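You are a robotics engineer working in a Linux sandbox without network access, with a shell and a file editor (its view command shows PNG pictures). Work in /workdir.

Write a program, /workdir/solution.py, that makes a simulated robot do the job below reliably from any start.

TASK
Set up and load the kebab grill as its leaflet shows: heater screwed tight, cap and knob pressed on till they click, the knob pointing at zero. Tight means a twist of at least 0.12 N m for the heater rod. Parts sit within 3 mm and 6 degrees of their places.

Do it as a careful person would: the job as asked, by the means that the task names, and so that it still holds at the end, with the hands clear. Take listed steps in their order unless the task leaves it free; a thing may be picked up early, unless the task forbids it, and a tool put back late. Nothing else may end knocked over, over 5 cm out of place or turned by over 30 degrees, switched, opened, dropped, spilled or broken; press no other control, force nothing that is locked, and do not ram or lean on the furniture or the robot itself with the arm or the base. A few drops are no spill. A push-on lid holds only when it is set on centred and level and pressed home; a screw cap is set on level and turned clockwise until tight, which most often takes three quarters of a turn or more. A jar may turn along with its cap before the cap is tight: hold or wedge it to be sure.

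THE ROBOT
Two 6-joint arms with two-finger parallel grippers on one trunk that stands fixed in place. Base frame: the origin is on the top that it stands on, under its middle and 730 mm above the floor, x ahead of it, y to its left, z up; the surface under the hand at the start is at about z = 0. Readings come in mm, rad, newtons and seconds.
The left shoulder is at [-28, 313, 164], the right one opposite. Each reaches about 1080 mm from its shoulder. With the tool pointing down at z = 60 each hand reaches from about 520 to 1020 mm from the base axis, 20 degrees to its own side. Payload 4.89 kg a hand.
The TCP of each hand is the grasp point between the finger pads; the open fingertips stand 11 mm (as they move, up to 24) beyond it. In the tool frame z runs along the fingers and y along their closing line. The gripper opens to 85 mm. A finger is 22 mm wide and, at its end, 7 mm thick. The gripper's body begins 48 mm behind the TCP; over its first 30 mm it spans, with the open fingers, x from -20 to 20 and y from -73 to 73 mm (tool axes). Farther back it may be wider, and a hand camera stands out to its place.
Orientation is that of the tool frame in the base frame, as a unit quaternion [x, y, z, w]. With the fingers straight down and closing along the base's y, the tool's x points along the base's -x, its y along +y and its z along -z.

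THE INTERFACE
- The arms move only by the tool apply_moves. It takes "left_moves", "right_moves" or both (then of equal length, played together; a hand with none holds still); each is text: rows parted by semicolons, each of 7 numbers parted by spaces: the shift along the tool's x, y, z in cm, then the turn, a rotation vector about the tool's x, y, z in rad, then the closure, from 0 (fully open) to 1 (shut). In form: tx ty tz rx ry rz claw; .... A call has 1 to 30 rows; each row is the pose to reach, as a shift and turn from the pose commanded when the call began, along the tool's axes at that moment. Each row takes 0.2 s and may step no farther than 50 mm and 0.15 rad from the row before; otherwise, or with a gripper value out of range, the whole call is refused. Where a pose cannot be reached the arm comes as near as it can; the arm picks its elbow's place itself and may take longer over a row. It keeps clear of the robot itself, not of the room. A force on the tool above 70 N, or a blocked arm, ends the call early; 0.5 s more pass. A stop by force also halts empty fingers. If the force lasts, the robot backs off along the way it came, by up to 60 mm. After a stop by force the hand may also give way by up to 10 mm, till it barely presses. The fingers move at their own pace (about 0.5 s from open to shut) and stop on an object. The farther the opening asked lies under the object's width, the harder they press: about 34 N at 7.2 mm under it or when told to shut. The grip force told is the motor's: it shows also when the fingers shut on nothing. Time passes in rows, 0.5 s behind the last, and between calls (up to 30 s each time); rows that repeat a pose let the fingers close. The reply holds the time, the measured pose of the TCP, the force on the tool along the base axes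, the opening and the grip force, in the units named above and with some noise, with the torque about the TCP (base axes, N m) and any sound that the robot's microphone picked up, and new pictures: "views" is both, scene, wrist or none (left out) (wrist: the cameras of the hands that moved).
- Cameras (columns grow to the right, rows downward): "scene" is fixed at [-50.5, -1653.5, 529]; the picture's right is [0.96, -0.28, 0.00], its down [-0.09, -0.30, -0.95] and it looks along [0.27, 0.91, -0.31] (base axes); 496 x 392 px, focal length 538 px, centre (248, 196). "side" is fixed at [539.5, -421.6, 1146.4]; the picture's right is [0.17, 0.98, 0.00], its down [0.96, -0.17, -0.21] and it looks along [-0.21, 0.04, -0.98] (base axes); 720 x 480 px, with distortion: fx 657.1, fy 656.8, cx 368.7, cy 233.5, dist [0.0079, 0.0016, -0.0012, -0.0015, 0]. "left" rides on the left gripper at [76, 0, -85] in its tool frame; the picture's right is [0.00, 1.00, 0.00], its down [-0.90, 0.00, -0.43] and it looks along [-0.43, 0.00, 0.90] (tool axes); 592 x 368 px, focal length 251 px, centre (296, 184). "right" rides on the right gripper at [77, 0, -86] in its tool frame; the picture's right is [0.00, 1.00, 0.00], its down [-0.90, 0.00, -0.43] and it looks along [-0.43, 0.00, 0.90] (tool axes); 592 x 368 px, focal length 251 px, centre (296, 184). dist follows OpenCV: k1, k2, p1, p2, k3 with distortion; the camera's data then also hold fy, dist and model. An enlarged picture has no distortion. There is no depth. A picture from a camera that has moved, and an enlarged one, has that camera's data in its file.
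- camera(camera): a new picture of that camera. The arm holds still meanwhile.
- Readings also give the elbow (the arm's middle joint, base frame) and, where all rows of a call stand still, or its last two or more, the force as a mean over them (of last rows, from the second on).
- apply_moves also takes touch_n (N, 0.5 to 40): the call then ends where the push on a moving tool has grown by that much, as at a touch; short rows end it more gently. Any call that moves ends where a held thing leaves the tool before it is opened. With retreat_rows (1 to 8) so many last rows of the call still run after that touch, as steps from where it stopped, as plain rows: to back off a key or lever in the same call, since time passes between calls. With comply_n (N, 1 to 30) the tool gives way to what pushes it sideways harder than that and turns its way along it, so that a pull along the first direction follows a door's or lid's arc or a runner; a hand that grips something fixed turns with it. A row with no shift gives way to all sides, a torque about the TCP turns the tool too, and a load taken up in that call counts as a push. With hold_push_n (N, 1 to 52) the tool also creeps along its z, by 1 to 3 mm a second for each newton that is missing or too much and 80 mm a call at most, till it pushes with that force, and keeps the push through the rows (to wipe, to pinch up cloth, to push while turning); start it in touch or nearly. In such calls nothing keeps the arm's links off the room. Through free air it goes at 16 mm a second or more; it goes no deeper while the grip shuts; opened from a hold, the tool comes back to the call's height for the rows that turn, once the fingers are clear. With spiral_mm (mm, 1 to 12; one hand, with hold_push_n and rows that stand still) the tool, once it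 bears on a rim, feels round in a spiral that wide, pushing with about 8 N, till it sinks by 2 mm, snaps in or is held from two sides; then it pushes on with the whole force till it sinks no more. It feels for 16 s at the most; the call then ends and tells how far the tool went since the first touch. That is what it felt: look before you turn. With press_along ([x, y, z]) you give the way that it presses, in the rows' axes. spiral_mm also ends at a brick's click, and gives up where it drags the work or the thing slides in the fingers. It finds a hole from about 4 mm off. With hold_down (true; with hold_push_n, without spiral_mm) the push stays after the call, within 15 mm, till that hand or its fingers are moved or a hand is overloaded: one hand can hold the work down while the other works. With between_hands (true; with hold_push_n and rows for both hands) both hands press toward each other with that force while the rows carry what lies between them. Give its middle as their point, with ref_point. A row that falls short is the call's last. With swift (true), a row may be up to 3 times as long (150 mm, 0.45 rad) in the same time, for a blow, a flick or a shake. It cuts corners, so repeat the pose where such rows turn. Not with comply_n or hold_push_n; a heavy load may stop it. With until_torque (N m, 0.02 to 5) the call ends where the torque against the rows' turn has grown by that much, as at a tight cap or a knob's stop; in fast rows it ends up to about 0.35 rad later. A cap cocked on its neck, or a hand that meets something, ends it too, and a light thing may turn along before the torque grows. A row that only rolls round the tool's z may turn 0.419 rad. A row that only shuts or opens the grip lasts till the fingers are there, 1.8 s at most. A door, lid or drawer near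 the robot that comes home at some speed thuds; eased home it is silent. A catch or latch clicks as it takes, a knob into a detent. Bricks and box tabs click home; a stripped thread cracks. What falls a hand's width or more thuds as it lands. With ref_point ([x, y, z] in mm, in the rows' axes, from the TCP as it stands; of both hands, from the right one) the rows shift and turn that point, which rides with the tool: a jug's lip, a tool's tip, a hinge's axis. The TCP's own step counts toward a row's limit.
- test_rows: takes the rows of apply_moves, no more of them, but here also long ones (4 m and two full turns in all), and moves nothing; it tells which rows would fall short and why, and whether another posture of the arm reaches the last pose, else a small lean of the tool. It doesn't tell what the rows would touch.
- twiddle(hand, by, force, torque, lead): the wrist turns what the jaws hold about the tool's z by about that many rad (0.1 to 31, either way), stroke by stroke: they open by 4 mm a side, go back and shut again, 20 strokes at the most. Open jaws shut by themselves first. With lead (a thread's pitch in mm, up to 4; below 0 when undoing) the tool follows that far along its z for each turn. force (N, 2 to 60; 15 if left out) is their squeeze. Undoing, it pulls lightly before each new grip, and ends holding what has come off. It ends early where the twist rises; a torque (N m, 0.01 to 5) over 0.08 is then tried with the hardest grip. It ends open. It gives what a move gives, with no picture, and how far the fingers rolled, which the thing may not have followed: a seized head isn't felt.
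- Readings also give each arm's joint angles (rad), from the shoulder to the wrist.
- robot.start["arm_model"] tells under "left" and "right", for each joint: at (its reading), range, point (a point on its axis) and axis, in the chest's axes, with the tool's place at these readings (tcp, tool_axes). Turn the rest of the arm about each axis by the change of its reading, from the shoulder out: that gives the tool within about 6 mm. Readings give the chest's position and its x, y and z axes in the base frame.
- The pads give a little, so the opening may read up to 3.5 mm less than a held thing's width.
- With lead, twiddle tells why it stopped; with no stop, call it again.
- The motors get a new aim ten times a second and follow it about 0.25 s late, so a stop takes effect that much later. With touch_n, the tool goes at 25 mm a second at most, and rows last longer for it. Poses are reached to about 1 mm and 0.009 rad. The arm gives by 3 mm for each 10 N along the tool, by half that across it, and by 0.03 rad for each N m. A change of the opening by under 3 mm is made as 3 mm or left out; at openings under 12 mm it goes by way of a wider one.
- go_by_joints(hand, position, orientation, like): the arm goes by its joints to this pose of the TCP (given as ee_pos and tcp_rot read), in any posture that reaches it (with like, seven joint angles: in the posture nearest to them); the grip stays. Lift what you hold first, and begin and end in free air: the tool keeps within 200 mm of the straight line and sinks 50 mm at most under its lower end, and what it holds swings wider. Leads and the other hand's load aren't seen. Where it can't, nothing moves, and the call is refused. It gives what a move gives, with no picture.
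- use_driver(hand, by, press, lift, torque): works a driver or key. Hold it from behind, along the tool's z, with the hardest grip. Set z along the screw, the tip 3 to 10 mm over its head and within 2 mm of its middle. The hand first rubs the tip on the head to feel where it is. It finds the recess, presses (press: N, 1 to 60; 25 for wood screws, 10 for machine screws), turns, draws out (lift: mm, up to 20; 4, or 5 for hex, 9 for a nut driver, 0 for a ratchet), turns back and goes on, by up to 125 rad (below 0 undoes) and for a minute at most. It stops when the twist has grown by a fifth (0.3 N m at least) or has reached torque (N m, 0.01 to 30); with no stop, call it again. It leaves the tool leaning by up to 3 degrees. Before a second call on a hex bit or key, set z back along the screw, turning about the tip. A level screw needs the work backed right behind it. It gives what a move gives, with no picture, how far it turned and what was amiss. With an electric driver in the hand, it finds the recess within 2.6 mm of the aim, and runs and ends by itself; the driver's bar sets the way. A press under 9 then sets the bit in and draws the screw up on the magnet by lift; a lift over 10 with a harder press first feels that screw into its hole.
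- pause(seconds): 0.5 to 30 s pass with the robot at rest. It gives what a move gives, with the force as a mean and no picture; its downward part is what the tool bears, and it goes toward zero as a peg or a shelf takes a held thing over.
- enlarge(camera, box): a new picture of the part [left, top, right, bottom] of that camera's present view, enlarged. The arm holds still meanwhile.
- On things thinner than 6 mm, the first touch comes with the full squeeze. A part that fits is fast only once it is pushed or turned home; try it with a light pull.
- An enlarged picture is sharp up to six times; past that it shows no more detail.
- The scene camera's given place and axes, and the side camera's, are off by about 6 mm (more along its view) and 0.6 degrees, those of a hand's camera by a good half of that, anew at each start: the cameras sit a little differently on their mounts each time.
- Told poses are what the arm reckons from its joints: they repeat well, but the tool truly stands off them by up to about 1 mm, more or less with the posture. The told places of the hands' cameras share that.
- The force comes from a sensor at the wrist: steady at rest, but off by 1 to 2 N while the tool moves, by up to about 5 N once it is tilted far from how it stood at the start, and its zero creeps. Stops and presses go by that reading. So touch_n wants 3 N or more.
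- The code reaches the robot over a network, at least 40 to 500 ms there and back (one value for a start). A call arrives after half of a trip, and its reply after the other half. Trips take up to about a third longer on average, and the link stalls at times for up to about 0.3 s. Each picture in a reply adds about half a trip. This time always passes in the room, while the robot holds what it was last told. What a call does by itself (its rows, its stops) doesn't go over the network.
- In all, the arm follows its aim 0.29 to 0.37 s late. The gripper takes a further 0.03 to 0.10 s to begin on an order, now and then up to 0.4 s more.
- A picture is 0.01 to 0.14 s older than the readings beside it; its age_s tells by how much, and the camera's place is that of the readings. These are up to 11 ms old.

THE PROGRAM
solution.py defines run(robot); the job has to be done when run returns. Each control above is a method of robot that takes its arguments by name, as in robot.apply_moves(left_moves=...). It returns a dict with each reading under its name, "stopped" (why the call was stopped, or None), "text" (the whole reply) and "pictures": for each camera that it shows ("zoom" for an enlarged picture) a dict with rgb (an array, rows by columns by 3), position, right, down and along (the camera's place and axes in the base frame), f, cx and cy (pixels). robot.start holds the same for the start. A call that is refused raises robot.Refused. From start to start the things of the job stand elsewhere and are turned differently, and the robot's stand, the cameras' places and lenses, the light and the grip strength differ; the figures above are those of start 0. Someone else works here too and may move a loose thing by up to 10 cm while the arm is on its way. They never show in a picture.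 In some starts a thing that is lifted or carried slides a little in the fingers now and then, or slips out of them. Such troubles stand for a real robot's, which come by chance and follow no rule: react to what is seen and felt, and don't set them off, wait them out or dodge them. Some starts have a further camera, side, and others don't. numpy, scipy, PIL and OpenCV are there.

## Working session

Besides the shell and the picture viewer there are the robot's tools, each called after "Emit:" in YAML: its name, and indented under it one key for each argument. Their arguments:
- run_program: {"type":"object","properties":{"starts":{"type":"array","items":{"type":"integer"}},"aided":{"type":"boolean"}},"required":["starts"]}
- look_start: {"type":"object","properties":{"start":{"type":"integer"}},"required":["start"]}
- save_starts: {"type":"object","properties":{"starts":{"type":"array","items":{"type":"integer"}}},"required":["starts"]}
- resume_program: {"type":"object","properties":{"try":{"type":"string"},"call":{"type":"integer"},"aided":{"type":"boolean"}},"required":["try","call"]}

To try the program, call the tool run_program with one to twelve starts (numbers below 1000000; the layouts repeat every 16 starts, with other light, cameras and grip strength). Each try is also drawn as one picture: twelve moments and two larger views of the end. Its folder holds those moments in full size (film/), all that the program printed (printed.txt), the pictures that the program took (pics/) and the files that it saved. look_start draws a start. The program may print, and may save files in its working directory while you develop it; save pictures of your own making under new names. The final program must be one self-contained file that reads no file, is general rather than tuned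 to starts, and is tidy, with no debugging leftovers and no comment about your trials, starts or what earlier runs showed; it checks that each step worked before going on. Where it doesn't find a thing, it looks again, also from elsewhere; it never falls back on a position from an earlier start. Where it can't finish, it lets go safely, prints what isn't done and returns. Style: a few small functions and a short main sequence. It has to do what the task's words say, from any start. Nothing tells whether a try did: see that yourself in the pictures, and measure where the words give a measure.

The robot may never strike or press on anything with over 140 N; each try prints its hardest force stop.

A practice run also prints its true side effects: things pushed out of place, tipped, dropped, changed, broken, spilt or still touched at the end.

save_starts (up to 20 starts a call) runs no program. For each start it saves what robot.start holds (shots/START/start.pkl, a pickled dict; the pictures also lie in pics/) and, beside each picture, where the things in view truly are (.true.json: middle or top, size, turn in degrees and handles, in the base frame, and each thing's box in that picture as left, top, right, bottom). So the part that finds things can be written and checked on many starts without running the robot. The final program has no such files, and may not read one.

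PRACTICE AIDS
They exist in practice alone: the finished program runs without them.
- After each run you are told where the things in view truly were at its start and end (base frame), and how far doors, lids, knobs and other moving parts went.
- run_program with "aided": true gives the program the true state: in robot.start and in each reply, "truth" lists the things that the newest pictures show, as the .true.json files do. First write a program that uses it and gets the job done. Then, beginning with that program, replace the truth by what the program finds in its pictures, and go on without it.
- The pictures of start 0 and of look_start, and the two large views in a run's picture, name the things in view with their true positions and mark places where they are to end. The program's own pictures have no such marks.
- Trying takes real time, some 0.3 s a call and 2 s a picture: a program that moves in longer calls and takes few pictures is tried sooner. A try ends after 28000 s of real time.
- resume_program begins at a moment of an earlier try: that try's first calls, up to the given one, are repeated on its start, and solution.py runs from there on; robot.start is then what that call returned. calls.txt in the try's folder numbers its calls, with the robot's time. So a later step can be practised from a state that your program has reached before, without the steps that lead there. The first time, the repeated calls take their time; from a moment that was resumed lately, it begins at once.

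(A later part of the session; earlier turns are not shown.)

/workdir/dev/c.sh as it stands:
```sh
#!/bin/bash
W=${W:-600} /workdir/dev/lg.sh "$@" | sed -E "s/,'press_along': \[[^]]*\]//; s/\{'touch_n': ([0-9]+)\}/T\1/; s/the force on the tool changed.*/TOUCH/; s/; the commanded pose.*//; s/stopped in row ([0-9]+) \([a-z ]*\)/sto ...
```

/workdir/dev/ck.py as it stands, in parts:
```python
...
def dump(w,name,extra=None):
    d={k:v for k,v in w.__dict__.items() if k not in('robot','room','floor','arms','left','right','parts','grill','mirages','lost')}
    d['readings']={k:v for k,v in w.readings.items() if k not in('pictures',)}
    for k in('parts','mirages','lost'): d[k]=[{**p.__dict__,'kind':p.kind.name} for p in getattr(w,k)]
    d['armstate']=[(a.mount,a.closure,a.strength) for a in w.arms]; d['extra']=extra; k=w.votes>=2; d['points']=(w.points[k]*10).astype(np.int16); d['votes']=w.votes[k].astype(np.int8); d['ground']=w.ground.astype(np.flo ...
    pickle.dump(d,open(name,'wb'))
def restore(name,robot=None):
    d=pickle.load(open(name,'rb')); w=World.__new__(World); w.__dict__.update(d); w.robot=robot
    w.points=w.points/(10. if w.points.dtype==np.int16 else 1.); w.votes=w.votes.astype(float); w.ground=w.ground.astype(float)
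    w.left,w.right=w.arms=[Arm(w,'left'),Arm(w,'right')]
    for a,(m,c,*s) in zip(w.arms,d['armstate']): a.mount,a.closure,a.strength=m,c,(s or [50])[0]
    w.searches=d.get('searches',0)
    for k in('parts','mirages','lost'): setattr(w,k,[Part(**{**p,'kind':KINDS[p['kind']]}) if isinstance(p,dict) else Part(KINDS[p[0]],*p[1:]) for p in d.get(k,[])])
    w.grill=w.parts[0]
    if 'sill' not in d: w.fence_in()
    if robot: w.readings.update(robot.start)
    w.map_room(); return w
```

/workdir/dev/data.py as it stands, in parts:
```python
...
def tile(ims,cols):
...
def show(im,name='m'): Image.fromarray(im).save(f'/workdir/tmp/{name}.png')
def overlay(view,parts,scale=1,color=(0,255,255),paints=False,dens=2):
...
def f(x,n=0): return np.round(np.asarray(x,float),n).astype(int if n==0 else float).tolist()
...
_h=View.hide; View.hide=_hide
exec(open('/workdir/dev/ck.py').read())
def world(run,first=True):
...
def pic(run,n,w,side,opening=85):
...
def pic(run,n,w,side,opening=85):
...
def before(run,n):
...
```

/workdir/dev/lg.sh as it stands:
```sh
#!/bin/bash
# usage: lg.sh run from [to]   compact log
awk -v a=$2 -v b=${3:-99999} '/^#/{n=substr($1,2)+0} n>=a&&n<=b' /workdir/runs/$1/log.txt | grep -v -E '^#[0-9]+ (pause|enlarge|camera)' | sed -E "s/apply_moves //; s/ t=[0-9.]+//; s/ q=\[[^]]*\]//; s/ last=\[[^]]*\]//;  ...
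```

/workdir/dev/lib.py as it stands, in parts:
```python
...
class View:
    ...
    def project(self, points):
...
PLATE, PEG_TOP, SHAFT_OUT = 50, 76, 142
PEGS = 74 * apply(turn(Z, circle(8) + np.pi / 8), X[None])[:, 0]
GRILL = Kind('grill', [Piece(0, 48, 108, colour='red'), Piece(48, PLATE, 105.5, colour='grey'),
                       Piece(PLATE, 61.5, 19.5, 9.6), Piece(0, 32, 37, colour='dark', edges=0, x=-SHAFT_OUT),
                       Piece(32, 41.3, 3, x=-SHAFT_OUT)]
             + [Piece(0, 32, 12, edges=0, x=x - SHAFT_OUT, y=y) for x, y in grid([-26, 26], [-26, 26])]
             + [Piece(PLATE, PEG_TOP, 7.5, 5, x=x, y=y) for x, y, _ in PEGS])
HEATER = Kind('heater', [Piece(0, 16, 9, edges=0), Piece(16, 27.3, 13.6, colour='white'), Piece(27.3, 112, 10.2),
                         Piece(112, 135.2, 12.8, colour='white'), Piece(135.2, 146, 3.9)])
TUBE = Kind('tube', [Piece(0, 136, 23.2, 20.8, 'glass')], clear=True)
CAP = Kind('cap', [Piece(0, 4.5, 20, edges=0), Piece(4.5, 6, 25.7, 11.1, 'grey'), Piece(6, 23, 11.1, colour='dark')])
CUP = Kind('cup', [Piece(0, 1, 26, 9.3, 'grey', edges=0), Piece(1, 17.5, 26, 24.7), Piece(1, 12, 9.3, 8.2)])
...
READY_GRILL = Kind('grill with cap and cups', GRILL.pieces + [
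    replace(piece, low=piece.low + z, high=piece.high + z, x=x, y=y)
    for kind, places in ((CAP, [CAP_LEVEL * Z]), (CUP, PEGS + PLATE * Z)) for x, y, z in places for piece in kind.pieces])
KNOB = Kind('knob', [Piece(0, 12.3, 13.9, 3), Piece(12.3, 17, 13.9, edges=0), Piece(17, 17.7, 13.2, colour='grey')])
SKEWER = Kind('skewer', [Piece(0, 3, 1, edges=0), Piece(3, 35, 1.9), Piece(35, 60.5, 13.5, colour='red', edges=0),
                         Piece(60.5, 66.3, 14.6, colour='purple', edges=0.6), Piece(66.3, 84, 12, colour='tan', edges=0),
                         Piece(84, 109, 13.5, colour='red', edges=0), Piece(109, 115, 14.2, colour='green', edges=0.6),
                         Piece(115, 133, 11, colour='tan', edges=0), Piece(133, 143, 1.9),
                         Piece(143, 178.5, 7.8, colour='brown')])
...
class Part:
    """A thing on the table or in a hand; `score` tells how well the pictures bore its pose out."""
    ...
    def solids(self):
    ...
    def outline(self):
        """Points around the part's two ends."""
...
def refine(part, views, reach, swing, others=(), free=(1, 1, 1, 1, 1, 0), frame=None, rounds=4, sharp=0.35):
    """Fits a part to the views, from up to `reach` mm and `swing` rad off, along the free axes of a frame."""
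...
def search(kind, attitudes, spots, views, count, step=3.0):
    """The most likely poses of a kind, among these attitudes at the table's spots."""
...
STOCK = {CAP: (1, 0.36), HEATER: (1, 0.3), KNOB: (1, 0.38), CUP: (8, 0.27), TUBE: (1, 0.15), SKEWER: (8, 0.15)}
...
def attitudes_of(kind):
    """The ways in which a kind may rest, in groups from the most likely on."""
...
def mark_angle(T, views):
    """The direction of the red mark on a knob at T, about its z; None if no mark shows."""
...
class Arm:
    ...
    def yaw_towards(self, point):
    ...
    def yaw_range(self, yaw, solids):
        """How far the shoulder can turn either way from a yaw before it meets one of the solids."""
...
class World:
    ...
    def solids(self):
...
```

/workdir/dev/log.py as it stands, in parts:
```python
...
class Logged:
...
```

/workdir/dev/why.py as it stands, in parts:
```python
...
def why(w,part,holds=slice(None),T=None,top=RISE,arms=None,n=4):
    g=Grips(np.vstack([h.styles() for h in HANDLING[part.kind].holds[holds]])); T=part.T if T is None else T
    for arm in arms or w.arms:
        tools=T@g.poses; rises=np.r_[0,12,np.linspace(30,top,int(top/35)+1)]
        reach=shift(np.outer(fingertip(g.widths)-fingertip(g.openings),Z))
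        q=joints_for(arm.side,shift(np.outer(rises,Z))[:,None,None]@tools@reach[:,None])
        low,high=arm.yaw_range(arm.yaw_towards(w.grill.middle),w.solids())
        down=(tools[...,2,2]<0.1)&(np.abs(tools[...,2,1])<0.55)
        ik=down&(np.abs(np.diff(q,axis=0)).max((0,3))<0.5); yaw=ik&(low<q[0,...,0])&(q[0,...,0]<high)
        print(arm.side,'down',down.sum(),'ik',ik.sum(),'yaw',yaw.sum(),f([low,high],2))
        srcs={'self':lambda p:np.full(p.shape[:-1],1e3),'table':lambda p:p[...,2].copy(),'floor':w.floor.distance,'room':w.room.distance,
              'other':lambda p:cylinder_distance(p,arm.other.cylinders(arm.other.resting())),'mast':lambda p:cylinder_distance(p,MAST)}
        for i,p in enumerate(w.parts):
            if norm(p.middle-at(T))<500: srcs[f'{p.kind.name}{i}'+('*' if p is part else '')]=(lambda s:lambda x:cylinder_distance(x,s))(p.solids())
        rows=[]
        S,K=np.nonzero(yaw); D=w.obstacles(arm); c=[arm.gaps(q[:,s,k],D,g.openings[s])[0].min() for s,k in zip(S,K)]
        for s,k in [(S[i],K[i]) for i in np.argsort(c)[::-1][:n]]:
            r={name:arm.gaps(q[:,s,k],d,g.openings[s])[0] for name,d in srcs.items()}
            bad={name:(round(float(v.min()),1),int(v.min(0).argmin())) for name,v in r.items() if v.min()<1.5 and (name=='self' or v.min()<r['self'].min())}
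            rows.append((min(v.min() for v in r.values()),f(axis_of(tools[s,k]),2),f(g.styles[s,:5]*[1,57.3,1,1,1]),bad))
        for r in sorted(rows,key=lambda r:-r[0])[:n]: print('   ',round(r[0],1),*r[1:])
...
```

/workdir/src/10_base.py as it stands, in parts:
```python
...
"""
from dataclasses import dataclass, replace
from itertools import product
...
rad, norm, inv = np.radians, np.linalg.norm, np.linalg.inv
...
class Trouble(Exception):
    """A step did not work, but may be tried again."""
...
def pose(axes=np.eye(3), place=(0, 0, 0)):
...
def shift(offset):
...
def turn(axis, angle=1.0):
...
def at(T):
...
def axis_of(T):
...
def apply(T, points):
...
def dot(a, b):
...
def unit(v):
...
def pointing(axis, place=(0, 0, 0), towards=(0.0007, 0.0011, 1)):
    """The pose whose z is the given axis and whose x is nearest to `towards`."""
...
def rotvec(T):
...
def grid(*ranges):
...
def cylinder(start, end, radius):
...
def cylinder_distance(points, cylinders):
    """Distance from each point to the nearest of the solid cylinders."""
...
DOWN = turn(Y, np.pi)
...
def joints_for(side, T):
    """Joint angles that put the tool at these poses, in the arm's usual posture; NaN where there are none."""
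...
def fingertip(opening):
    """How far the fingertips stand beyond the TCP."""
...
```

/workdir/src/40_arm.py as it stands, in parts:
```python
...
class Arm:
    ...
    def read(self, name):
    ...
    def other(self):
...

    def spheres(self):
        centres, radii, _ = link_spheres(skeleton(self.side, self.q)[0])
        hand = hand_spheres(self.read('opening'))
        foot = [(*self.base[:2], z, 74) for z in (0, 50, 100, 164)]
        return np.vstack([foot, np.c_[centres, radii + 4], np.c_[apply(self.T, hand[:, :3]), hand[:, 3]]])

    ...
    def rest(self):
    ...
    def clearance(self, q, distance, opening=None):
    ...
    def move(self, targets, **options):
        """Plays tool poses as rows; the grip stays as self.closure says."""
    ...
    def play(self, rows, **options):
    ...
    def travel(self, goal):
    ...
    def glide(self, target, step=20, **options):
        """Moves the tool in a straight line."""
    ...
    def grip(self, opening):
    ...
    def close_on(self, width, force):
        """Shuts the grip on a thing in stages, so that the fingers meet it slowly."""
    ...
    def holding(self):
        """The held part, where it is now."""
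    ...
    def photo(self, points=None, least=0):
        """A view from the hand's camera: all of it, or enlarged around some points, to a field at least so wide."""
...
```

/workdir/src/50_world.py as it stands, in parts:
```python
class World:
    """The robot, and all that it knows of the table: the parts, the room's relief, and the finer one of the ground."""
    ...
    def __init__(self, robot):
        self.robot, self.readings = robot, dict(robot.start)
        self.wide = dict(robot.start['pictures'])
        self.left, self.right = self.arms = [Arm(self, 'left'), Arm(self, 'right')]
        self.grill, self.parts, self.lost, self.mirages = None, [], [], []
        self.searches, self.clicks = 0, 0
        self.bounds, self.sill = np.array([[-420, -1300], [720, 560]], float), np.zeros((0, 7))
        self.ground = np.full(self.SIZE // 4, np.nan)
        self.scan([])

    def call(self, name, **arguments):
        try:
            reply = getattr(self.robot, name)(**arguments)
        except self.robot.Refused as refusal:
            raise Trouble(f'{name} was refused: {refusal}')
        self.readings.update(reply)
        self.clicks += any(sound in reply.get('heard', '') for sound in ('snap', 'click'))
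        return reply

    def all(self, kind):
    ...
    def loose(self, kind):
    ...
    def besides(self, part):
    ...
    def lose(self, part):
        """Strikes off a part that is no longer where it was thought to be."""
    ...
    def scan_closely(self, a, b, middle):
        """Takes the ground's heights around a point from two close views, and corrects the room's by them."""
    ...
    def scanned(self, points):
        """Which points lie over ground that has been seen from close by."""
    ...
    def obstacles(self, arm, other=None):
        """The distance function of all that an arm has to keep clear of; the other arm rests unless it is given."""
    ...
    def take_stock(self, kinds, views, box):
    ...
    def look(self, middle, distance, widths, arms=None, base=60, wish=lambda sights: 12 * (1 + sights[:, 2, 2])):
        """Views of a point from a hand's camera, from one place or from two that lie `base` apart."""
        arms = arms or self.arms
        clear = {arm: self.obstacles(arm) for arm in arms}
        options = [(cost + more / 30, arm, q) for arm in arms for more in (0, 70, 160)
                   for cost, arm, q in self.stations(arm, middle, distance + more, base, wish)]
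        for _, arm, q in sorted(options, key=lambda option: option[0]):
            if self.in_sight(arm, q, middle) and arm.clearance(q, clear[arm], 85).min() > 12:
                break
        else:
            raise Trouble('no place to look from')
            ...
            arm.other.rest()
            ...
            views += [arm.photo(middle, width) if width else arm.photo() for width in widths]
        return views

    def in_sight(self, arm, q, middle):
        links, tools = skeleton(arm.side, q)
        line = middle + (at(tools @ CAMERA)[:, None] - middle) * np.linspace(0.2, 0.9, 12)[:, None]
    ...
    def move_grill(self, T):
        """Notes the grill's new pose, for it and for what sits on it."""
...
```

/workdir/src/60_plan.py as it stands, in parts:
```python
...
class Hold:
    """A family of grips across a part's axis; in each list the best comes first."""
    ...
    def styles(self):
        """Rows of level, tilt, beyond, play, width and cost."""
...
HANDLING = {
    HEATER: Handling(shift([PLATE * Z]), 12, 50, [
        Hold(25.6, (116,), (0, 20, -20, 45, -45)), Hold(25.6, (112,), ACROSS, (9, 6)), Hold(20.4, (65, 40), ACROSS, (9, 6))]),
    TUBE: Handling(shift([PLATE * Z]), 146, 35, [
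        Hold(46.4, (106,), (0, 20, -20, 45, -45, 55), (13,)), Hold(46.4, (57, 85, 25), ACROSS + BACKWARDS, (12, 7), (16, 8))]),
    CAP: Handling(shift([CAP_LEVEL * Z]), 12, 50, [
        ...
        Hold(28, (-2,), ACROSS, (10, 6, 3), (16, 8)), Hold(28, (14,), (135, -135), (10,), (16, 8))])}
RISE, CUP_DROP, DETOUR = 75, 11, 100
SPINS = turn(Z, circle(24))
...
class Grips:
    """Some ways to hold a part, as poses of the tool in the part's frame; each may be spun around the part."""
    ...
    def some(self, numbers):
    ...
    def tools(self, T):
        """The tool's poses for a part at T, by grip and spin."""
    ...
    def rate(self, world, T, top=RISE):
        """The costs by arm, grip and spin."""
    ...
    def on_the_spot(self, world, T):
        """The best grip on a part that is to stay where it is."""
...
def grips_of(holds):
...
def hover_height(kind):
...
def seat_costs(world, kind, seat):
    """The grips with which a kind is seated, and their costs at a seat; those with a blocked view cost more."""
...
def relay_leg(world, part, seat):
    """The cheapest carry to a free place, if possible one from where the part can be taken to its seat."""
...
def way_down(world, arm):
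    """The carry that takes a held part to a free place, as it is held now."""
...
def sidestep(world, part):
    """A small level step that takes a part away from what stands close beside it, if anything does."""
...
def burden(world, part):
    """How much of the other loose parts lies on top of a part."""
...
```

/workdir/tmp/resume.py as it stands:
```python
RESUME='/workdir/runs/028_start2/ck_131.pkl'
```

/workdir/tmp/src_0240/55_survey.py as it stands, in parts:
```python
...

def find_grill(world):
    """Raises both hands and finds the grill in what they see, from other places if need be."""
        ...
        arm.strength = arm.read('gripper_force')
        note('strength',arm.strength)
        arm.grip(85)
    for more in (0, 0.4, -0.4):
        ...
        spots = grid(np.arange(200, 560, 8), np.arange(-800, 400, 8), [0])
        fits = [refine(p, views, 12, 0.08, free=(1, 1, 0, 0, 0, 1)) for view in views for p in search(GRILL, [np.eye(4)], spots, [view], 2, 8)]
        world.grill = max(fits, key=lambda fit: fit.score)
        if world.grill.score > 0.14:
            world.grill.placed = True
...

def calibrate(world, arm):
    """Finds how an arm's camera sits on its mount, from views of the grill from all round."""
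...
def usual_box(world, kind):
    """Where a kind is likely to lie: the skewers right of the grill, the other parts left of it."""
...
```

```bash
cd /workdir; cat > src/70_hand.py <<'E'


# ---------------------------------------------------------------- handling a part

def at_rest(fit, views, others):
    """A fit made anew for a part that stands or lies flat on the table or a board, unless the views speak against that."""
    kind, up = fit.kind, round(fit.T[2, 2])
    axis = up * Z if up else unit(axis_of(fit.T) * (1, 1, 0))
    bottom = fit.middle[2] - (kind.length / 2 if up else kind.radius)
    middle = fit.middle + (World.BOARD * (bottom > 5.5) - bottom) * Z
    level = Part(kind, pointing(axis, middle) @ inv(kind.middle))
    level = refine(level, views, 3, 0.02, others, (1, 1, 0, 0, 0, not up), shift(middle), 3)
    nearly = axis @ axis_of(fit.T) > np.cos(rad(7 if up else 3.5))
    note('  rest', fit.score, level.score, bottom, axis_of(fit.T))
    if -8 < bottom < 14 and (nearly or level.score > 0.9 * fit.score):
        return Part(kind, level.T, 1.1 * max(fit.score, level.score))
    return Part(kind, pointing(axis_of(fit.T), at(fit.T)), fit.score)


def fit_closely(world, part, views):
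    """A part's pose from close views; a small one is tried in all its attitudes."""
    kind, others, guesses = part.kind, world.besides(part), [part.T]
    if kind.length < 30:
        guesses += [shift(part.middle - at(T @ kind.middle)) @ T for group in attitudes_of(kind) for T in group]
    swing = 0.06 if kind in (HEATER, TUBE) else 0.2
    fits = [at_rest(refine(Part(kind, T), views, 9, swing, others, rounds=6), views, others) for T in guesses]
    return max(fits, key=lambda fit: fit.score)


def from_aside(turns):
    """A wish to look straight down at first, and from another side with every turn after that."""
    wanted = axis_of(turn(Z, 2.4 * turns) @ turn(Y, 0.35 * (turns > 0)) @ DOWN)
    return lambda sights: 20 * (1 - axis_of(sights) @ wanted)


def inspect(world, part):
    """Measures a loose part and the ground around it from close by; a part that is not there is struck off."""
    kind = part.kind
    middle = at(part.T @ shift(0.65 * kind.length * Z))
    views = world.look(middle, 250, [330 if kind.length > 100 else 220], wish=from_aside(part.tries - 1))
    fit = fit_closely(world, part, views)
    note('inspect', kind.name, at(fit.T), axis_of(fit.T), fit.score, 'moved', norm(fit.middle - part.middle))
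    if fit.score < STOCK[kind][1]:
        world.lose(part)
        world.mirages.append(part)
        raise Trouble(f'a {kind.name} is not where it was seen')
    part.T, part.score = fit.T, fit.score
    world.scan_closely(*views, middle)
    if kind is KNOB:
        find_mark(world, part, views)


def find_mark(world, knob, views):
    """Turns the knob's frame so that its z comes out of the marked end and its x runs along the mark."""
    over = knob.T @ shift(KNOB.length * Z) @ DOWN
    for T in sorted([knob.T, over], key=lambda T: -T[2, 2]):
        if abs(T[2, 2]) < 0.8:
            wanted = unit(axis_of(T) + Z)
            views = world.look(knob.middle, 220, [150], base=0, wish=lambda sights: 30 * (1 + axis_of(sights) @ wanted))
        angle = mark_angle(T, views)
        if angle is not None or T[2, 2] < -0.8 and knob.tries > 2:
            knob.T = T @ turn(Z, angle or 0)
            return
    raise Trouble("the knob's mark does not show")


def hover_over(part, leg):
    """Takes the hand, opened for a grip, above a part."""
    if leg.cost == np.inf:
        raise Trouble(f'the {part.kind.name} is out of reach')
    leg.arm.other.rest()
    leg.arm.grip(leg.opening)
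    leg.arm.travel(joints_for(leg.arm.side, shift(RISE * Z) @ part.T @ leg.grip))


def reach_for(world, part, leg):
    """Checks from above that the part is still there, and takes the open hand down around it."""
    arm, name = leg.arm, part.kind.name
    with arm.trying(part.T @ leg.grip):
        hover_over(part, leg)
        view = arm.photo(part.outline(), 110)
        seen = refine(part, [view], 4, 0.03, world.besides(part), (1, 1, 0, 0, 0, not part.upright), shift(part.middle))
        note('check', name, seen.score, seen.middle - part.middle)
        if seen.score < 0.7 * STOCK[part.kind][1] or norm(seen.middle - part.middle) > 5:
            raise Trouble(f'the {name} has been moved')
        part.T = seen.T
        if not arm.glide(shift(20 * Z) @ part.T @ leg.grip, 5, touch_n=6)['stopped']:
            arm.glide(part.T @ leg.grip, 2, touch_n=4)
        if norm(at(arm.T) - at(part.T @ leg.grip)) > 4:
            raise Trouble(f'the fingers met something beside the {name}')


def pick_up(world, part, leg):
    arm, step = leg.arm, sidestep(world, part)
    reach_for(world, part, leg)
    arm.close_on(leg.width, HANDLING[part.kind].force)
    grasp, start = inv(arm.T) @ part.T, arm.T
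    arm.held, arm.grasp = part, pointing(axis_of(grasp) * (1, 0, 1), at(grasp) * (1, 0, 1), grasp[:3, 0])
    world.clicked = False
    check_grip(arm)
    if arm.move(shift([step + z * Z for z in (3, 7, 12)]) @ start, touch_n=10)['stopped'] and in_hand(arm):
        arm.glide(start)
        let_go(arm, leg.opening)
        raise Trouble(f'the {part.kind.name} is caught')
    check_grip(arm)
    arm.glide(shift(RISE * Z) @ start, 15)
    check_grip(arm)


def in_hand(arm):
    return -4.5 < arm.read('opening') - arm.width < 3 and arm.read('gripper_force') > 4


def check_grip(arm):
    if not in_hand(arm):
        raise Trouble(f'the {arm.held.kind.name} is not in the hand')


def let_go(arm, opening, rise=RISE):
    """Opens the hand and takes it up; gives the part that it held."""
    part = arm.held
    if part:
        part.T, arm.held = arm.holding().T, None
    arm.grip(opening)
    arm.glide(shift(rise * Z) @ arm.T, 12)
    return part


def put_down(leg):
    """Takes the held part to the leg's goal and sets it down there."""
    arm, tool = leg.arm, leg.goal @ leg.grip
    with arm.trying(tool):
        arm.travel(joints_for(arm.side, shift(RISE * Z) @ tool))
    check_grip(arm)
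    if not arm.glide(shift(18 * Z) @ tool, 5, touch_n=5)['stopped']:
        arm.glide(shift(-1 * Z) @ tool, 1.5, touch_n=3)
    check_grip(arm)
    let_go(arm, leg.opening)


def fit_in_hand(arm, view, others):
    """The held part's pose: much as it was gripped, unless the view clearly says that it has slid between the pads."""
    held, pads = arm.holding(), arm.T @ shift((fingertip(arm.width) - 11) * Z)
    firm = (1, 0.6, 0.1, 0.2, 1 if held.kind is SKEWER else 0.3, 0.1)
    fits = [refine(held, [view], 1.5, 0.02, others, firm, pads, 3, 0.2)]
    for pivot in (0, -0.17, 0.17, -0.35, 0.35):
        slid = Part(held.kind, pads @ turn(Y, pivot) @ inv(pads) @ held.T)
        fits.append(refine(slid, [view], 4, 0.08, others, (1, 0.3, 1, 0.1, 1, 0.1), pads, 5, 0.2))
    slides = inv(pads) @ np.array([fit.T for fit in fits]) @ inv(held.T) @ pads
    likely = np.exp(-(norm(at(slides), axis=1) / 16) ** 2 - dot(rotvec(slides), rotvec(slides))) * ([1.3] + [1] * 5)
    note('  hand', *[x for j in (0, 1 + np.argmax((likely * [f.score for f in fits])[1:])) for x in (fits[j].score, at(slides[j]), np.degrees(rotvec(slides[j])), '*' * int(j == np.argmax(likely * [f.score for f in fits])))])
    return fits[np.argmax(likely * [fit.score for fit in fits])]


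def sight_seat(world, arm, seat):
    """Measures the held part and the grill in one view; gives the part's pose now and at its seat."""
    kind = arm.held.kind
    check_grip(arm)
    pegs = apply(world.grill.T, PEGS + PEG_TOP * Z)
    pegs = pegs[np.argsort(norm(pegs - at(world.grill.T @ seat) + 60 * arm.T[:3, 0], axis=1))[:2]]
    view = arm.photo(np.vstack([arm.holding().outline(), at(world.grill.T @ seat), pegs]), 150)
    others = [part for part in world.parts if part is not arm.held and part is not world.grill]
    held = fit_in_hand(arm, view, others)
    grill = Part(READY_GRILL if kind is SKEWER else GRILL, world.grill.T)
    grill = refine(grill, [view], 4, 0.01, others + [held], (1, 1, 0, 0, 0, 1), grill.T)
    note('line_up', kind.name, 'grill', grill.score, at(grill.T) - at(world.grill.T))
    if min(held.score, grill.score) < 0.1:
        raise Trouble(f'the {kind.name} or its seat does not show')
    if kind is KNOB:
        held.T = held.T @ turn(Z, mark_angle(held.T, [view]) or 0)
    arm.grasp = inv(arm.T) @ held.T
    world.move_grill(grill.T)
    goal = world.grill.T @ seat
    return held.T, goal if kind is KNOB else pointing(Z, at(goal), held.T[:3, 0])


def line_up(world, arm, seat, height):
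    """Brings the held part to a height right above its seat; gives the tool's pose at the seat."""
    for _ in range(4):
        now, goal = sight_seat(world, arm, seat)
        tool = goal @ inv(arm.grasp)
        q = joints_for(arm.side, shift(np.outer([height, CUP_DROP * (arm.held.kind is CUP)], Z)) @ tool)
        if arm.clearance(q, world.obstacles(arm), arm.width).min() < -4:
            raise Trouble(f'the {arm.held.kind.name} has slid too far in the hand')
        steady(arm, shift(height * Z) @ tool)
        if norm((at(now) - at(goal))[:2]) < 3 and norm(rotvec(goal @ inv(now))) < 0.04:
            return tool
    raise Trouble(f'the {arm.held.kind.name} could not be lined up')


def steady(arm, tool):
    """Takes the tool to a pose, and corrects what it still lacks, as it counts at the held part's lower end."""
    for _ in range(3):
        if arm.glide(tool, 6, touch_n=8)['stopped']:
            raise Trouble(f'the {arm.held.kind.name} met something')
        if norm(at((arm.T - tool) @ arm.grasp)[:2]) < 0.4:
            break


def height_over(arm, tool):
    return (at(arm.T) - at(tool))[2]


def lower(arm, tool, depth=0.0, force=5):
    """Lowers the tool gently towards a pose, or a depth beyond it; gives how far above it the tool has stopped."""
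    gap = height_over(arm, tool)
    while gap + depth > 0.5:
        gap = max(gap - 55, -depth)
        if arm.glide(shift(gap * Z) @ tool, 2, touch_n=force)['stopped']:
            break
    note('gap', height_over(arm, tool))
    return height_over(arm, tool)


def press(arm, force, rows=2, **options):
    """Pushes straight down with a force."""
    return arm.play(np.zeros((rows, 6)), hold_push_n=force, press_along=(-arm.T[2, :3]).tolist(), **options)
E
cat > src/80_steps.py <<'E'


# ---------------------------------------------------------------- seating and fastening

def expect_depth(arm, tool, most):
    note('depth', at(arm.T) - at(tool))
    check_grip(arm)
    if height_over(arm, tool) > most:
        raise Trouble(f'the {arm.held.kind.name} does not go down')


def seat_heater(world, arm, seat):
    """Sets the heater on its thread; a hand that holds it from above also makes sure that the thread catches."""
    tool = line_up(world, arm, seat, 19)
    lower(arm, tool, -8)
    press(arm, 8)
    if axis_of(arm.T)[2] < -0.995:
        arm.play(np.outer(np.linspace(0.2, 1, 5), np.eye(6)[5]) * min(1.6, 2.8 - abs(arm.q[5])), hold_push_n=6)
        here = arm.T
        if not arm.glide(shift(5 * Z) @ here, 1, touch_n=6)['stopped']:
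            raise Trouble("the heater's thread has not caught")
        arm.glide(here)
    check_grip(arm)


def seat_tube(world, arm, seat):
    """Lowers the tube over the heater and then over the socket."""
    lower(arm, line_up(world, arm, seat, 160), -19)
    tool = line_up(world, arm, seat, 19)
    if lower(arm, tool, 2) > 4:
        press(arm, 10, spiral_mm=4)
    expect_depth(arm, tool, 3)


def seat_on_pin(world, arm, seat):
    """Sets the cap or the knob loosely on its pin."""
    tool = line_up(world, arm, seat, HANDLING[arm.held.kind].mouth + 7)
    if lower(arm, tool, 2) > 4:
        press(arm, 9, spiral_mm=4)
    expect_depth(arm, tool, 4.5)


def seat_cup(world, arm, seat):
    """Lowers a cup over its peg until the fingers are just above the other cups."""
    tool = line_up(world, arm, seat, HANDLING[CUP].mouth + 6)
    if lower(arm, tool, -CUP_DROP, 3) > CUP_DROP + 4:
        press(arm, 8, spiral_mm=4)
    expect_depth(arm, tool, CUP_DROP + 4)


def seat_skewer(world, arm, seat):
    """Lowers a skewer's point into its peg."""
    tool = line_up(world, arm, seat, HANDLING[SKEWER].mouth + 7)
    lower(arm, tool, 12, 3)
    expect_depth(arm, tool, 10)


def screw_tight(world, heater, seat):
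    """Turns the heater from above until the twist has risen to more than is asked."""
    heater.T = world.grill.T @ seat @ shift((heater.T[2, 3] - PLATE) * Z)
    leg = grips_of(HANDLING[HEATER].holds[:1]).some([0]).on_the_spot(world, heater.T)
    reach_for(world, heater, leg)
    for _ in range(4):
        text = world.call('twiddle', hand=leg.arm.side, by=20, force=25, torque=TIGHT, lead=2.4)['text']
        leg.arm.closure = 1 - leg.arm.read('opening') / 85
        if 'rose to the torque' in text:
            let_go(leg.arm, leg.opening, 60)
            return leg.arm
    raise Trouble('the heater does not come tight')


def press_home(world, part, seat):
    """Presses the cap or the knob on with the shut fingertips, harder and harder until it clicks."""
    part.T = world.grill.T @ seat
    leg = grips_of([Hold(0, (part.kind.length + 6,), (0, 15, -15, 30, -30), (20,), (0,))]).on_the_spot(world, part.T)
    arm, tool = leg.arm, part.T @ leg.grip
    with arm.trying(tool):
        hover_over(part, leg)
        arm.glide(shift(12 * Z) @ tool, 5, touch_n=6)
        if -9 < lower(arm, tool, 10) < 0:
            for force in (15, 25, 35, 45, 52):
                if not world.clicked:
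                    press(arm, force, 8)
        let_go(arm, 0, 60)
        if not world.clicked:
            raise Trouble(f'the {part.kind.name} does not click')
    arm.grip(44)
    return arm


def set_knob(world, knob, seat):
    """Presses the knob on, and turns it until its mark points at zero."""
    arm, grips = press_home(world, knob, seat), grips_of(HANDLING[KNOB].holds[:1])
    for attempt in range(10):
        goal = world.grill.T @ seat
        angle = mark_angle(goal, world.look(knob.middle, 200, [130], base=0, wish=from_aside(attempt)))
        note('mark', angle and np.degrees(angle))
        if angle is not None and abs(angle) < rad(2):
            return None
        if angle is not None:
            knob.T, strokes = goal @ turn(Z, angle), turn(Z, np.linspace(0, -np.clip(angle, -0.5, 0.5), 9)[1:])
            leg = grips.leg(world, grips.rate(world, knob.T), grips.rate(world, knob.T @ strokes[-1]), goal, True)
            reach_for(world, knob, leg)
            leg.arm.close_on(leg.width, 25)
            leg.arm.move(knob.T @ strokes @ inv(knob.T) @ leg.arm.T, until_torque=0.4)
            let_go(leg.arm, leg.opening)
    raise Trouble('the knob does not point at zero')


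TIGHT = 0.2
SEATING = {HEATER: seat_heater, TUBE: seat_tube, CAP: seat_on_pin,
           CUP: seat_cup, SKEWER: seat_skewer, KNOB: seat_on_pin}
FASTENING = {HEATER: screw_tight, CAP: press_home, KNOB: set_knob}


def sits(world, part, seat, above=6):
    """Whether a part is where it can only be if it is on its seat."""
    local = inv(world.grill.T @ seat) @ part.T
    return norm(at(local)[:2]) < 6 and -6 < local[2, 3] < above and local[2, 2] > np.cos(rad(7))


def shows_seated(world, part, seat, views):
    goal = Part(part.kind, world.grill.T @ seat)
    fit = refine(goal, views, 6, 0.06, world.besides(part), (0.1, 0.1, part.kind is not SKEWER, 1, 1, 0), goal.T, 5)
    note('confirm', part.kind.name, fit.score, at(fit.T) - at(goal.T), np.degrees(rotvec(inv(goal.T) @ fit.T)))
    return fit.score > 0.8 * STOCK[part.kind][1] and sits(world, fit, seat)


def finish(world, part, seat, arm=None):
    """Fastens a part that is on its seat, and makes sure of it: from where an arm stands, or else from farther off."""
    if part.kind in FASTENING:
        arm = FASTENING[part.kind](world, part, seat)
    part.T = world.grill.T @ seat
    if not (arm and shows_seated(world, part, seat, [arm.photo(part.outline(), 120)])):
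        outward = unit(unit(at(part.T) - at(world.grill.T) - PLATE * Z) + Z)
        views = world.look(part.middle, 250, [300], wish=lambda sights: 20 * (1 + axis_of(sights) @ outward))
        if not shows_seated(world, part, seat, views):
            raise Trouble(f'the {part.kind.name} does not sit right')
    part.placed = True


def install(world, part, leg, seat):
    """Carries a part to its seat, seats it and lets go."""
    arm, hover = leg.arm, hover_height(part.kind)
    pick_up(world, part, leg)
    with arm.trying(leg.goal @ leg.grip):
        arm.travel(joints_for(arm.side, shift(hover * Z) @ leg.goal @ leg.grip))
        for attempt in range(3):
            try:
                SEATING[part.kind](world, arm, seat)
                break
            except Trouble as trouble:
                note('again:', trouble)
                check_grip(arm)
                arm.glide(shift(max(0, hover - height_over(arm, leg.goal @ inv(arm.grasp))) * Z) @ arm.T, 6)
                if attempt == 2:
                    raise
    let_go(arm, leg.opening, 60)
    finish(world, part, seat, arm)


def set_aside(world, part, seat):
    """Moves a part to a free place; ground that is known only from afar is looked at first."""
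    for _ in range(3):
        leg = relay_leg(world, part, seat)
        there = Part(part.kind, leg.goal)
        note('relay', leg.cost, leg.arm.side, axis_of(leg.grip), at(leg.goal), axis_of(leg.goal))
        if world.scanned(there.outline()).all():
            pick_up(world, part, leg)
            return put_down(leg)
        world.scan_closely(*world.look(there.middle, 250, [380]), there.middle)
    raise Trouble(f'no free place for the {part.kind.name}')


# ---------------------------------------------------------------- working through the leaflet

def open_seats(world, kind):
    """The seats of a kind that are still empty, those far from the shoulders and the waiting parts first."""
    taken = [at(part.T) for part in world.all(kind) if part.placed]
    seats = [s for s in HANDLING[kind].seats if all(norm(at(world.grill.T @ s) - place) > 20 for place in taken)]
    shoulders = [arm.base for arm in world.arms]
    waiting = [part.middle for part in world.loose(kind)] or [world.grill.middle]

    def remoteness(seat):
        return np.dot([norm(at(world.grill.T @ seat) - places, axis=1).min() for places in (shoulders, waiting)], (3, 1))
    return sorted(seats, key=remoteness, reverse=True)


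def on_the_grill(world):
    """The loose parts that reach over the grill's plate."""
    room = cylinder(at(world.grill.T) + PLATE * Z, at(world.grill.T) + 250 * Z, 106)[None]
    return [part for part in world.parts if not part.placed and cylinder_distance(part.spheres()[:, :3], room).min() < 0]


def look_for(world, kind, hints, most):
    """Searches the table for a missing part, in so many places at most, beginning near the hints."""
    places = grid(np.arange(60, 600, 170), world.grill.middle[1] + np.arange(-660, 700, 220), [0])
    places = sorted([*(np.multiply(hints, (1, 1, 0))), *places], key=lambda p: norm((p - hints)[:, :2], axis=1).min())
    count = len(world.all(kind))
    for middle in places[:most] if count < STOCK[kind][0] else ():
        with suppress(Trouble):
            views = world.look(middle, 380, [600], wish=from_aside(world.searches))
            world.take_stock([kind], views, middle[:2] + [[-190], [190]])
        note('look_for', kind.name, middle, [(at(p.T).round(), axis_of(p.T).round(2), p.score) for p in world.all(kind)[count:]])
        if len(world.all(kind)) > count:
            return
    world.searches += 1


def next_part(world, kind):
    """The loose part to be moved next: one that is in the way, else one of the kind that lies free and handy."""
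    while world.lost:
        part = world.lost.pop()
        look_for(world, part.kind, [part.middle], 5)
    if not world.loose(kind):
        middle = np.r_[np.mean(usual_box(world, kind), 0), 0]
        look_for(world, kind, [middle] + [arm.base + 110 * unit(middle - arm.base) for arm in world.arms], 30)
    choice = on_the_grill(world) or world.loose(kind)
    if not choice:
        raise Trouble(f'a {kind.name} was not found')
    return min(choice, key=lambda part: (part.tries, burden(world, part), norm(part.middle - world.grill.middle)))


def advance(world, kind):
    """Does the next thing towards filling a seat of a kind."""
    part = next_part(world, kind)
    part.tries += 1
    for _ in range(3):
        inspect(world, part)
        seats = open_seats(world, part.kind)
        for seat in seats if part.kind is kind else ():
            if sits(world, part, seat, 15 if kind is HEATER else 6) and (kind not in FASTENING or part.tries % 2 == 0):
                return finish(world, part, seat)
        seat = next((s for s in seats if seat_costs(world, part.kind, s)[1].min() < np.inf), seats[0])
        grips, end = seat_costs(world, part.kind, seat)
        leg = grips.leg(world, grips.rate(world, part.T), end, world.grill.T @ seat, kind is KNOB)
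        note('leg', leg.cost, leg.arm.side, axis_of(leg.grip), leg.opening)
        if part.kind is kind and leg.cost < np.inf:
            return install(world, part, leg, seat)
        set_aside(world, part, seat)
        if part.kind is not kind or on_the_grill(world):
            break


def empty_hands(world):
    """Puts down what is still held, strikes off what has slipped out, and takes the hands up."""
    for arm in world.arms:
        if arm.held and in_hand(arm):
            put_down(way_down(world, arm))
        elif arm.held:
            world.lose(let_go(arm, max(arm.read('opening'), arm.width) + 8))
        elif at(arm.T)[2] < 250:
            arm.glide(shift(RISE * Z) @ arm.T, 12)


def fill(world, kind):
    """Fills all seats of a kind; after a trouble it tidies up and goes on, unless many moves have filled none."""
    idle, trouble = 0, None
    while open_seats(world, kind):
        left = len(open_seats(world, kind))
        try:
            if trouble:
                empty_hands(world)
                check_grill(world)
            trouble = None
            advance(world, kind)
        except Trouble as error:
            trouble = error
            note('!!', world.robot.n, trouble)
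        idle = idle + 1 if len(open_seats(world, kind)) == left else 0
        note('==', kind.name, len(open_seats(world, kind)), world)
        if idle > PATIENCE:
            raise trouble or Trouble(f'no {kind.name} gets to its seat')


def stand_clear(world):
    """Lets go of whatever is held, at the worst by lowering it until it touches, and takes both arms out of the way."""
    with suppress(Trouble):
        empty_hands(world)
    for arm in world.arms:
        with suppress(Trouble):
            if arm.held:
                lower(arm, arm.T, at(arm.T)[2])
                let_go(arm, arm.width + 10)
            arm.rest()


def run(robot):
    world = World(robot)
    try:
        survey(world)
        note('== stock', [len(world.all(kind)) for kind in STOCK], world)
        for kind in HANDLING:
            fill(world, kind)
    except Trouble as trouble:
        print(f'Stopped: {trouble}.')
    stand_clear(world)
    missing = {kind.name: STOCK[kind][0] - len(world.all(kind)) + len(world.loose(kind)) for kind in HANDLING}
    missing = ', '.join(f'{count} x {name}' for name, count in missing.items() if count)
    print(f'Not in place: {missing}.' if missing else 'The grill is set up and loaded.')
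E
python3 - <<'E'
p='/workdir/src/10_base.py'; s=open(p).read()
s=s.replace("from dataclasses import","from contextlib import contextmanager, suppress\nfrom dataclasses import")
open(p,'w').write(s)
p='/workdir/src/40_arm.py'; s=open(p).read()
s=s.replace('''    def spheres(self):''','''    @contextmanager
    def trying(self, tool):
        """Keeps a tool pose in mind as one to be avoided, if what is done there ends in trouble."""
        self.failed.append(tool)
        yield
        self.failed.pop()

    def spheres(self):''')
open(p,'w').write(s)
p='/workdir/src/50_world.py'; s=open(p).read()
s=s.replace("self.searches, self.clicks = 0, 0","self.searches, self.clicked = 0, False")
s=s.replace("self.clicks += any(sound in reply.get('heard', '') for sound in ('snap', 'click'))","self.clicked |= any(sound in reply.get('heard', '') for sound in ('snap', 'click'))")
open(p,'w').write(s)
p='/workdir/src/60_plan.py'; s=open(p).read()
s=s.replace("RISE, CUP_DROP, DETOUR = 75, 11, 100","RISE, CUP_DROP, DETOUR, PATIENCE = 75, 11, 100, 12")
open(p,'w').write(s)
p='/workdir/src/55_survey.py'; s=open(p).read()
s=s.replace('''def find_grill(world):''','''def best_grill(views, spots, attitude, others=()):
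    rough = [part for view in views for part in search(GRILL, [attitude], spots, [view], 2, 8)]
    return max((refine(part, views, 12, 0.08, others, (1, 1, 0, 0, 0, 1), rounds=5) for part in rough), key=lambda p: p.score)


def find_grill(world):''')
s=s.replace('''        fits = [refine(p, views, 12, 0.08, free=(1, 1, 0, 0, 0, 1)) for view in views for p in search(GRILL, [np.eye(4)], spots, [view], 2, 8)]
        world.grill = max(fits, key=lambda fit: fit.score)
''','''        world.grill = best_grill(views, spots, np.eye(4))
''')
s=s.replace('''def calibrate(world''','''def check_grill(world):
    """Looks whether the grill has been moved."""
    T = world.grill.T
    views = world.look(at(T) + PLATE * Z, 380, [520], base=0)
    spots = at(T) + grid(*[np.arange(-112, 113, 8)] * 2, [0])
    fit = best_grill(views, spots, pose(T[:3, :3]), world.besides(world.grill))
    note('grill', fit.score, at(fit.T) - at(T), np.degrees(rotvec(inv(T) @ fit.T))[2])
    if fit.score > 0.25 and norm(at(fit.T) - at(T)) + 100 * norm(rotvec(inv(T) @ fit.T)) > 3:
        world.move_grill(fit.T)


def calibrate(world''')
s=s.replace("    return views\n\n\n","    return views\n\n\n",1)
s=s.replace("        note('strength',arm.strength)\n","        note('strength', arm.strength)\n")
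open(p,'w').write(s)
E
tail -5 src/55_survey.py
cat > dev/m_try.py <<'E'

import time,os,traceback
_run,_note,_survey,_T0=run,note,survey,time.time()
def note(*a):
    if a and isinstance(a[-1],World):
        w=a[-1]; dump(w,f'ck_{w.robot.n}.pkl',getattr(w,'_views',None)); w._views=None; a=a[:-1]+(w.robot.n,round(time.time()-_T0))
    _note(*a)
def survey(w):
    if RESUME:
        w.__dict__.update(restore(RESUME,w.robot).__dict__)
        for a in w.arms: a.world=w
    else:
        views=_survey(w)
        for v in views: v.cache={}
        w._views=[v.__dict__ for v in views]
def run(robot):
    r=Logged(robot)
    if RESUME: r.start={**r.start,'pictures':{}}
    try: _run(r)
    except Exception: note(traceback.format_exc()); print(traceback.format_exc()[-300:])
    print(r.n,sum(l.startswith('!!') for l in open('log.txt')))
PATIENCE=7
E
python3 - <<'E'
p='/workdir/dev/ck.py'; s=open(p).read()
s=s.replace("'mirages','lost')}","'mirages','lost','_views')}",1)
s=s.replace("    w.searches=d.get('searches',0)\n","    w.searches=d.get('searches',0); w.clicked=d.get('clicked',False)\n")
open(p,'w').write(s)
p='/workdir/dev/why.py'; s=open(p).read()
s=s.replace("g=Grips(np.vstack([h.styles() for h in HANDLING[part.kind].holds[holds]]));","hs=holds if isinstance(holds,list) else HANDLING[part.kind].holds[holds]; g=grips_of(hs); g_styles=np.vstack([h.styles() for h in hs]);").replace("tools=T@g.poses;","tools=g.tools(T);").replace("g.styles[s,:5]","g_styles[s,:5]")
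open(p,'w').write(s)
E
dev/go.sh; python3 -m pyflakes dev/lib.py 2>&1 | head
```

```text
    world.parts = [world.grill]
    world.scan(pairs)
    for kind in STOCK:
        world.take_stock([kind], views, usual_box(world, kind))
    return views
python3.13: No module named pyflakes
```

```bash
cd /workdir; ls runs/028_start12 runs/028_start12/pics | head -30 | tr '\n' ' '; grep -vE '^#' runs/028_start12/log.txt | tail -12 | cut -c1-200; dev/c.sh 027_start5 1183 1200 | cut -c1-170
```

```text
runs/028_start12: calls.txt ck_86.pkl film film.png log.txt pics printed.txt solution.py  runs/028_start12/pics: 000_left.json 000_left.png 000_right.json 000_right.png 000_scene.json 000_scene.png 000_side.json 000_side.png 013_left.json 013_left.png 015_right.json 015_right.png 021_right.json 021_right.png 023_zoom.json 023_zoom.png 027_right.json 027_right.png 029_zoom.json strength 33.5
strength 33.4
z -0.73
inspect knob [364.66, 229.73, 0.0] [0.0, 0.0, 1.0] 0.32 moved 6.21
#1183 right  rows=18 p=[450.2,-594.8,252.3] F=[1.1,0.8,-1.0] M=[-0.18,0.22,-0.04] o=85.1 g=0.0
#1184 right  rows=17 p=[347.2,-906.0,160.9] F=[0.8,0.6,-0.8] M=[-0.12,0.18,-0.01] o=85.1 g=0.0
#1187 right  rows=4 p=[299.4,-875.8,177.1] F=[1.2,0.2,-0.6] M=[-0.08,0.21,-0.05] o=85.1 g=0.0
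z 22.13
inspect skewer [368.78,-940.49,44.5] [-1.0,0.02,-0.09] 0.34 moved 2.07
leg 3.66 right [-0.64,0.0,-0.77] 30.0
#1190 right  rows=1 p=[299.4,-875.8,177.0] F=[1.2,0.6,-0.8] M=[-0.12,0.22,-0.03] o=30.4 g=0.0
!! 1190 no free way for the right arm
#1191 right  rows=7 p=[299.5,-875.7,251.7] F=[0.4,0.7,-1.1] M=[-0.16,0.15,-0.02] o=30.4 g=0.1
==  skewer 1 1191 2167
#1192 right  rows=1 p=[299.2,-875.4,252.5] F=[1.1,0.7,-1.9] M=[-0.17,0.26,-0.03] o=85.1 g=0.1
#1193 right  rows=12 p=[306.4,-921.8,183.8] F=[0.6,-0.1,-0.9] M=[-0.05,0.11,-0.04] o=85.1 g=0.1
#1196 right  rows=4 p=[305.7,-865.3,165.5] F=[0.5,-0.3,-1.0] M=[-0.02,0.1,-0.04] o=85.1 g=0.2
z 19.02
inspect skewer [368.38,-941.85,33.62] [-1.0,0.02,0.0] 0.45 moved 3.24
leg inf left [0.64,0.0,-0.77] 30.0
relay 11.21 right [-1.0,0.0,-0.0] [564.62,130.12,14.6] [-0.5,-0.87,0.0]
#1199 right  rows=1 p=[305.6,-865.2,165.3] F=[0.5,-0.3,-1.1] M=[-0.03,0.11,-0.06] o=41.2 g=0.1
!! 1199 no free way for the right arm
```

```bash
cd /workdir/dev; cat > _a.py <<'E'
from why import *
run='028_start12'; w,_=world(run)
calls=[int(m[1]) for l in open(f'/workdir/runs/{run}/log.txt') if (m:=re.match(r'#(\d+) (enlarge)',l))]
side=re.search(r'enlarge (\w+)',[l for l in open(f'/workdir/runs/{run}/log.txt') if 'enlarge' in l][-1])[1]
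k=w.all(KNOB)[0]; print(at(k.T),axis_of(k.T),calls[-3:],side)
views=[pic(run,n,w,side) for n in calls[-2:]]
import lib
lib.note=lambda *a: print(*[np.round(x,2) if not isinstance(x,str) else x for x in a])
t=time.time(); fit=fit_closely(w,k,views); print(time.time()-t,fit.score,at(fit.T),axis_of(fit.T))
ims=[]
for v in views:
    im=overlay(v,[fit],3); c=((v.project(fit.middle[None])[0])*3).astype(int); ims.append(im[c[1]-200:c[1]+200,c[0]-200:c[0]+200])
show(tile(ims,2))
w=before('027_start5',1192); arm=w.right; p=w.loose(SKEWER)[0]
print('q',arm.q,arm.yaw_range(arm.q[0],w.solids()),arm.yaw_range(arm.yaw_towards(w.grill.middle),w.solids()))
g,end=seat_costs(w,SKEWER,open_seats(w,SKEWER)[0]); leg=g.leg(w,g.rate(w,p.T),end,np.eye(4)); print(leg.cost,joints_for('right',p.T@leg.grip))
E
python3 _a.py
```

```text
[360.49 231.75   4.33] [ 0.   -0.04  1.  ] [86, 89, 92] left
  rest 0.42 0.4 -1.22 [-0.04 -0.07  1.  ]
  rest 0.38 0.4 -2.17 [-0.03 -0.05  1.  ]
  rest 0.35 0.35 0.26 [ 1.    0.   -0.01]
  rest 0.35 0.35 -0.11 [ 1.    0.01 -0.01]
  rest 0.07 0.06 1.82 [ 0.77  0.64 -0.08]
  rest 0.05 0.05 -6.65 [ 0.62  0.78 -0.07]
  rest 0.13 0.08 -10.35 [0.02 1.   0.05]
  rest 0.09 0.07 -9.13 [-0.05  1.   -0.  ]
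  rest 0.06 0.06 -1.67 [-0.56  0.83  0.  ]
  rest 0.39 0.39 -0.23 [-1. -0.  0.]
1.0551831722259521 0.45876621358588787 [364.74 230.74   0.  ] [0. 0. 1.]
q [-1.12  0.09  1.8   1.91  2.06 -2.21] (np.float64(-3.0), np.float64(3.0)) (np.float64(-3.0), np.float64(3.0))
11.90359520164368 [-1.95  0.45  2.08  2.06  0.7   0.99]
```

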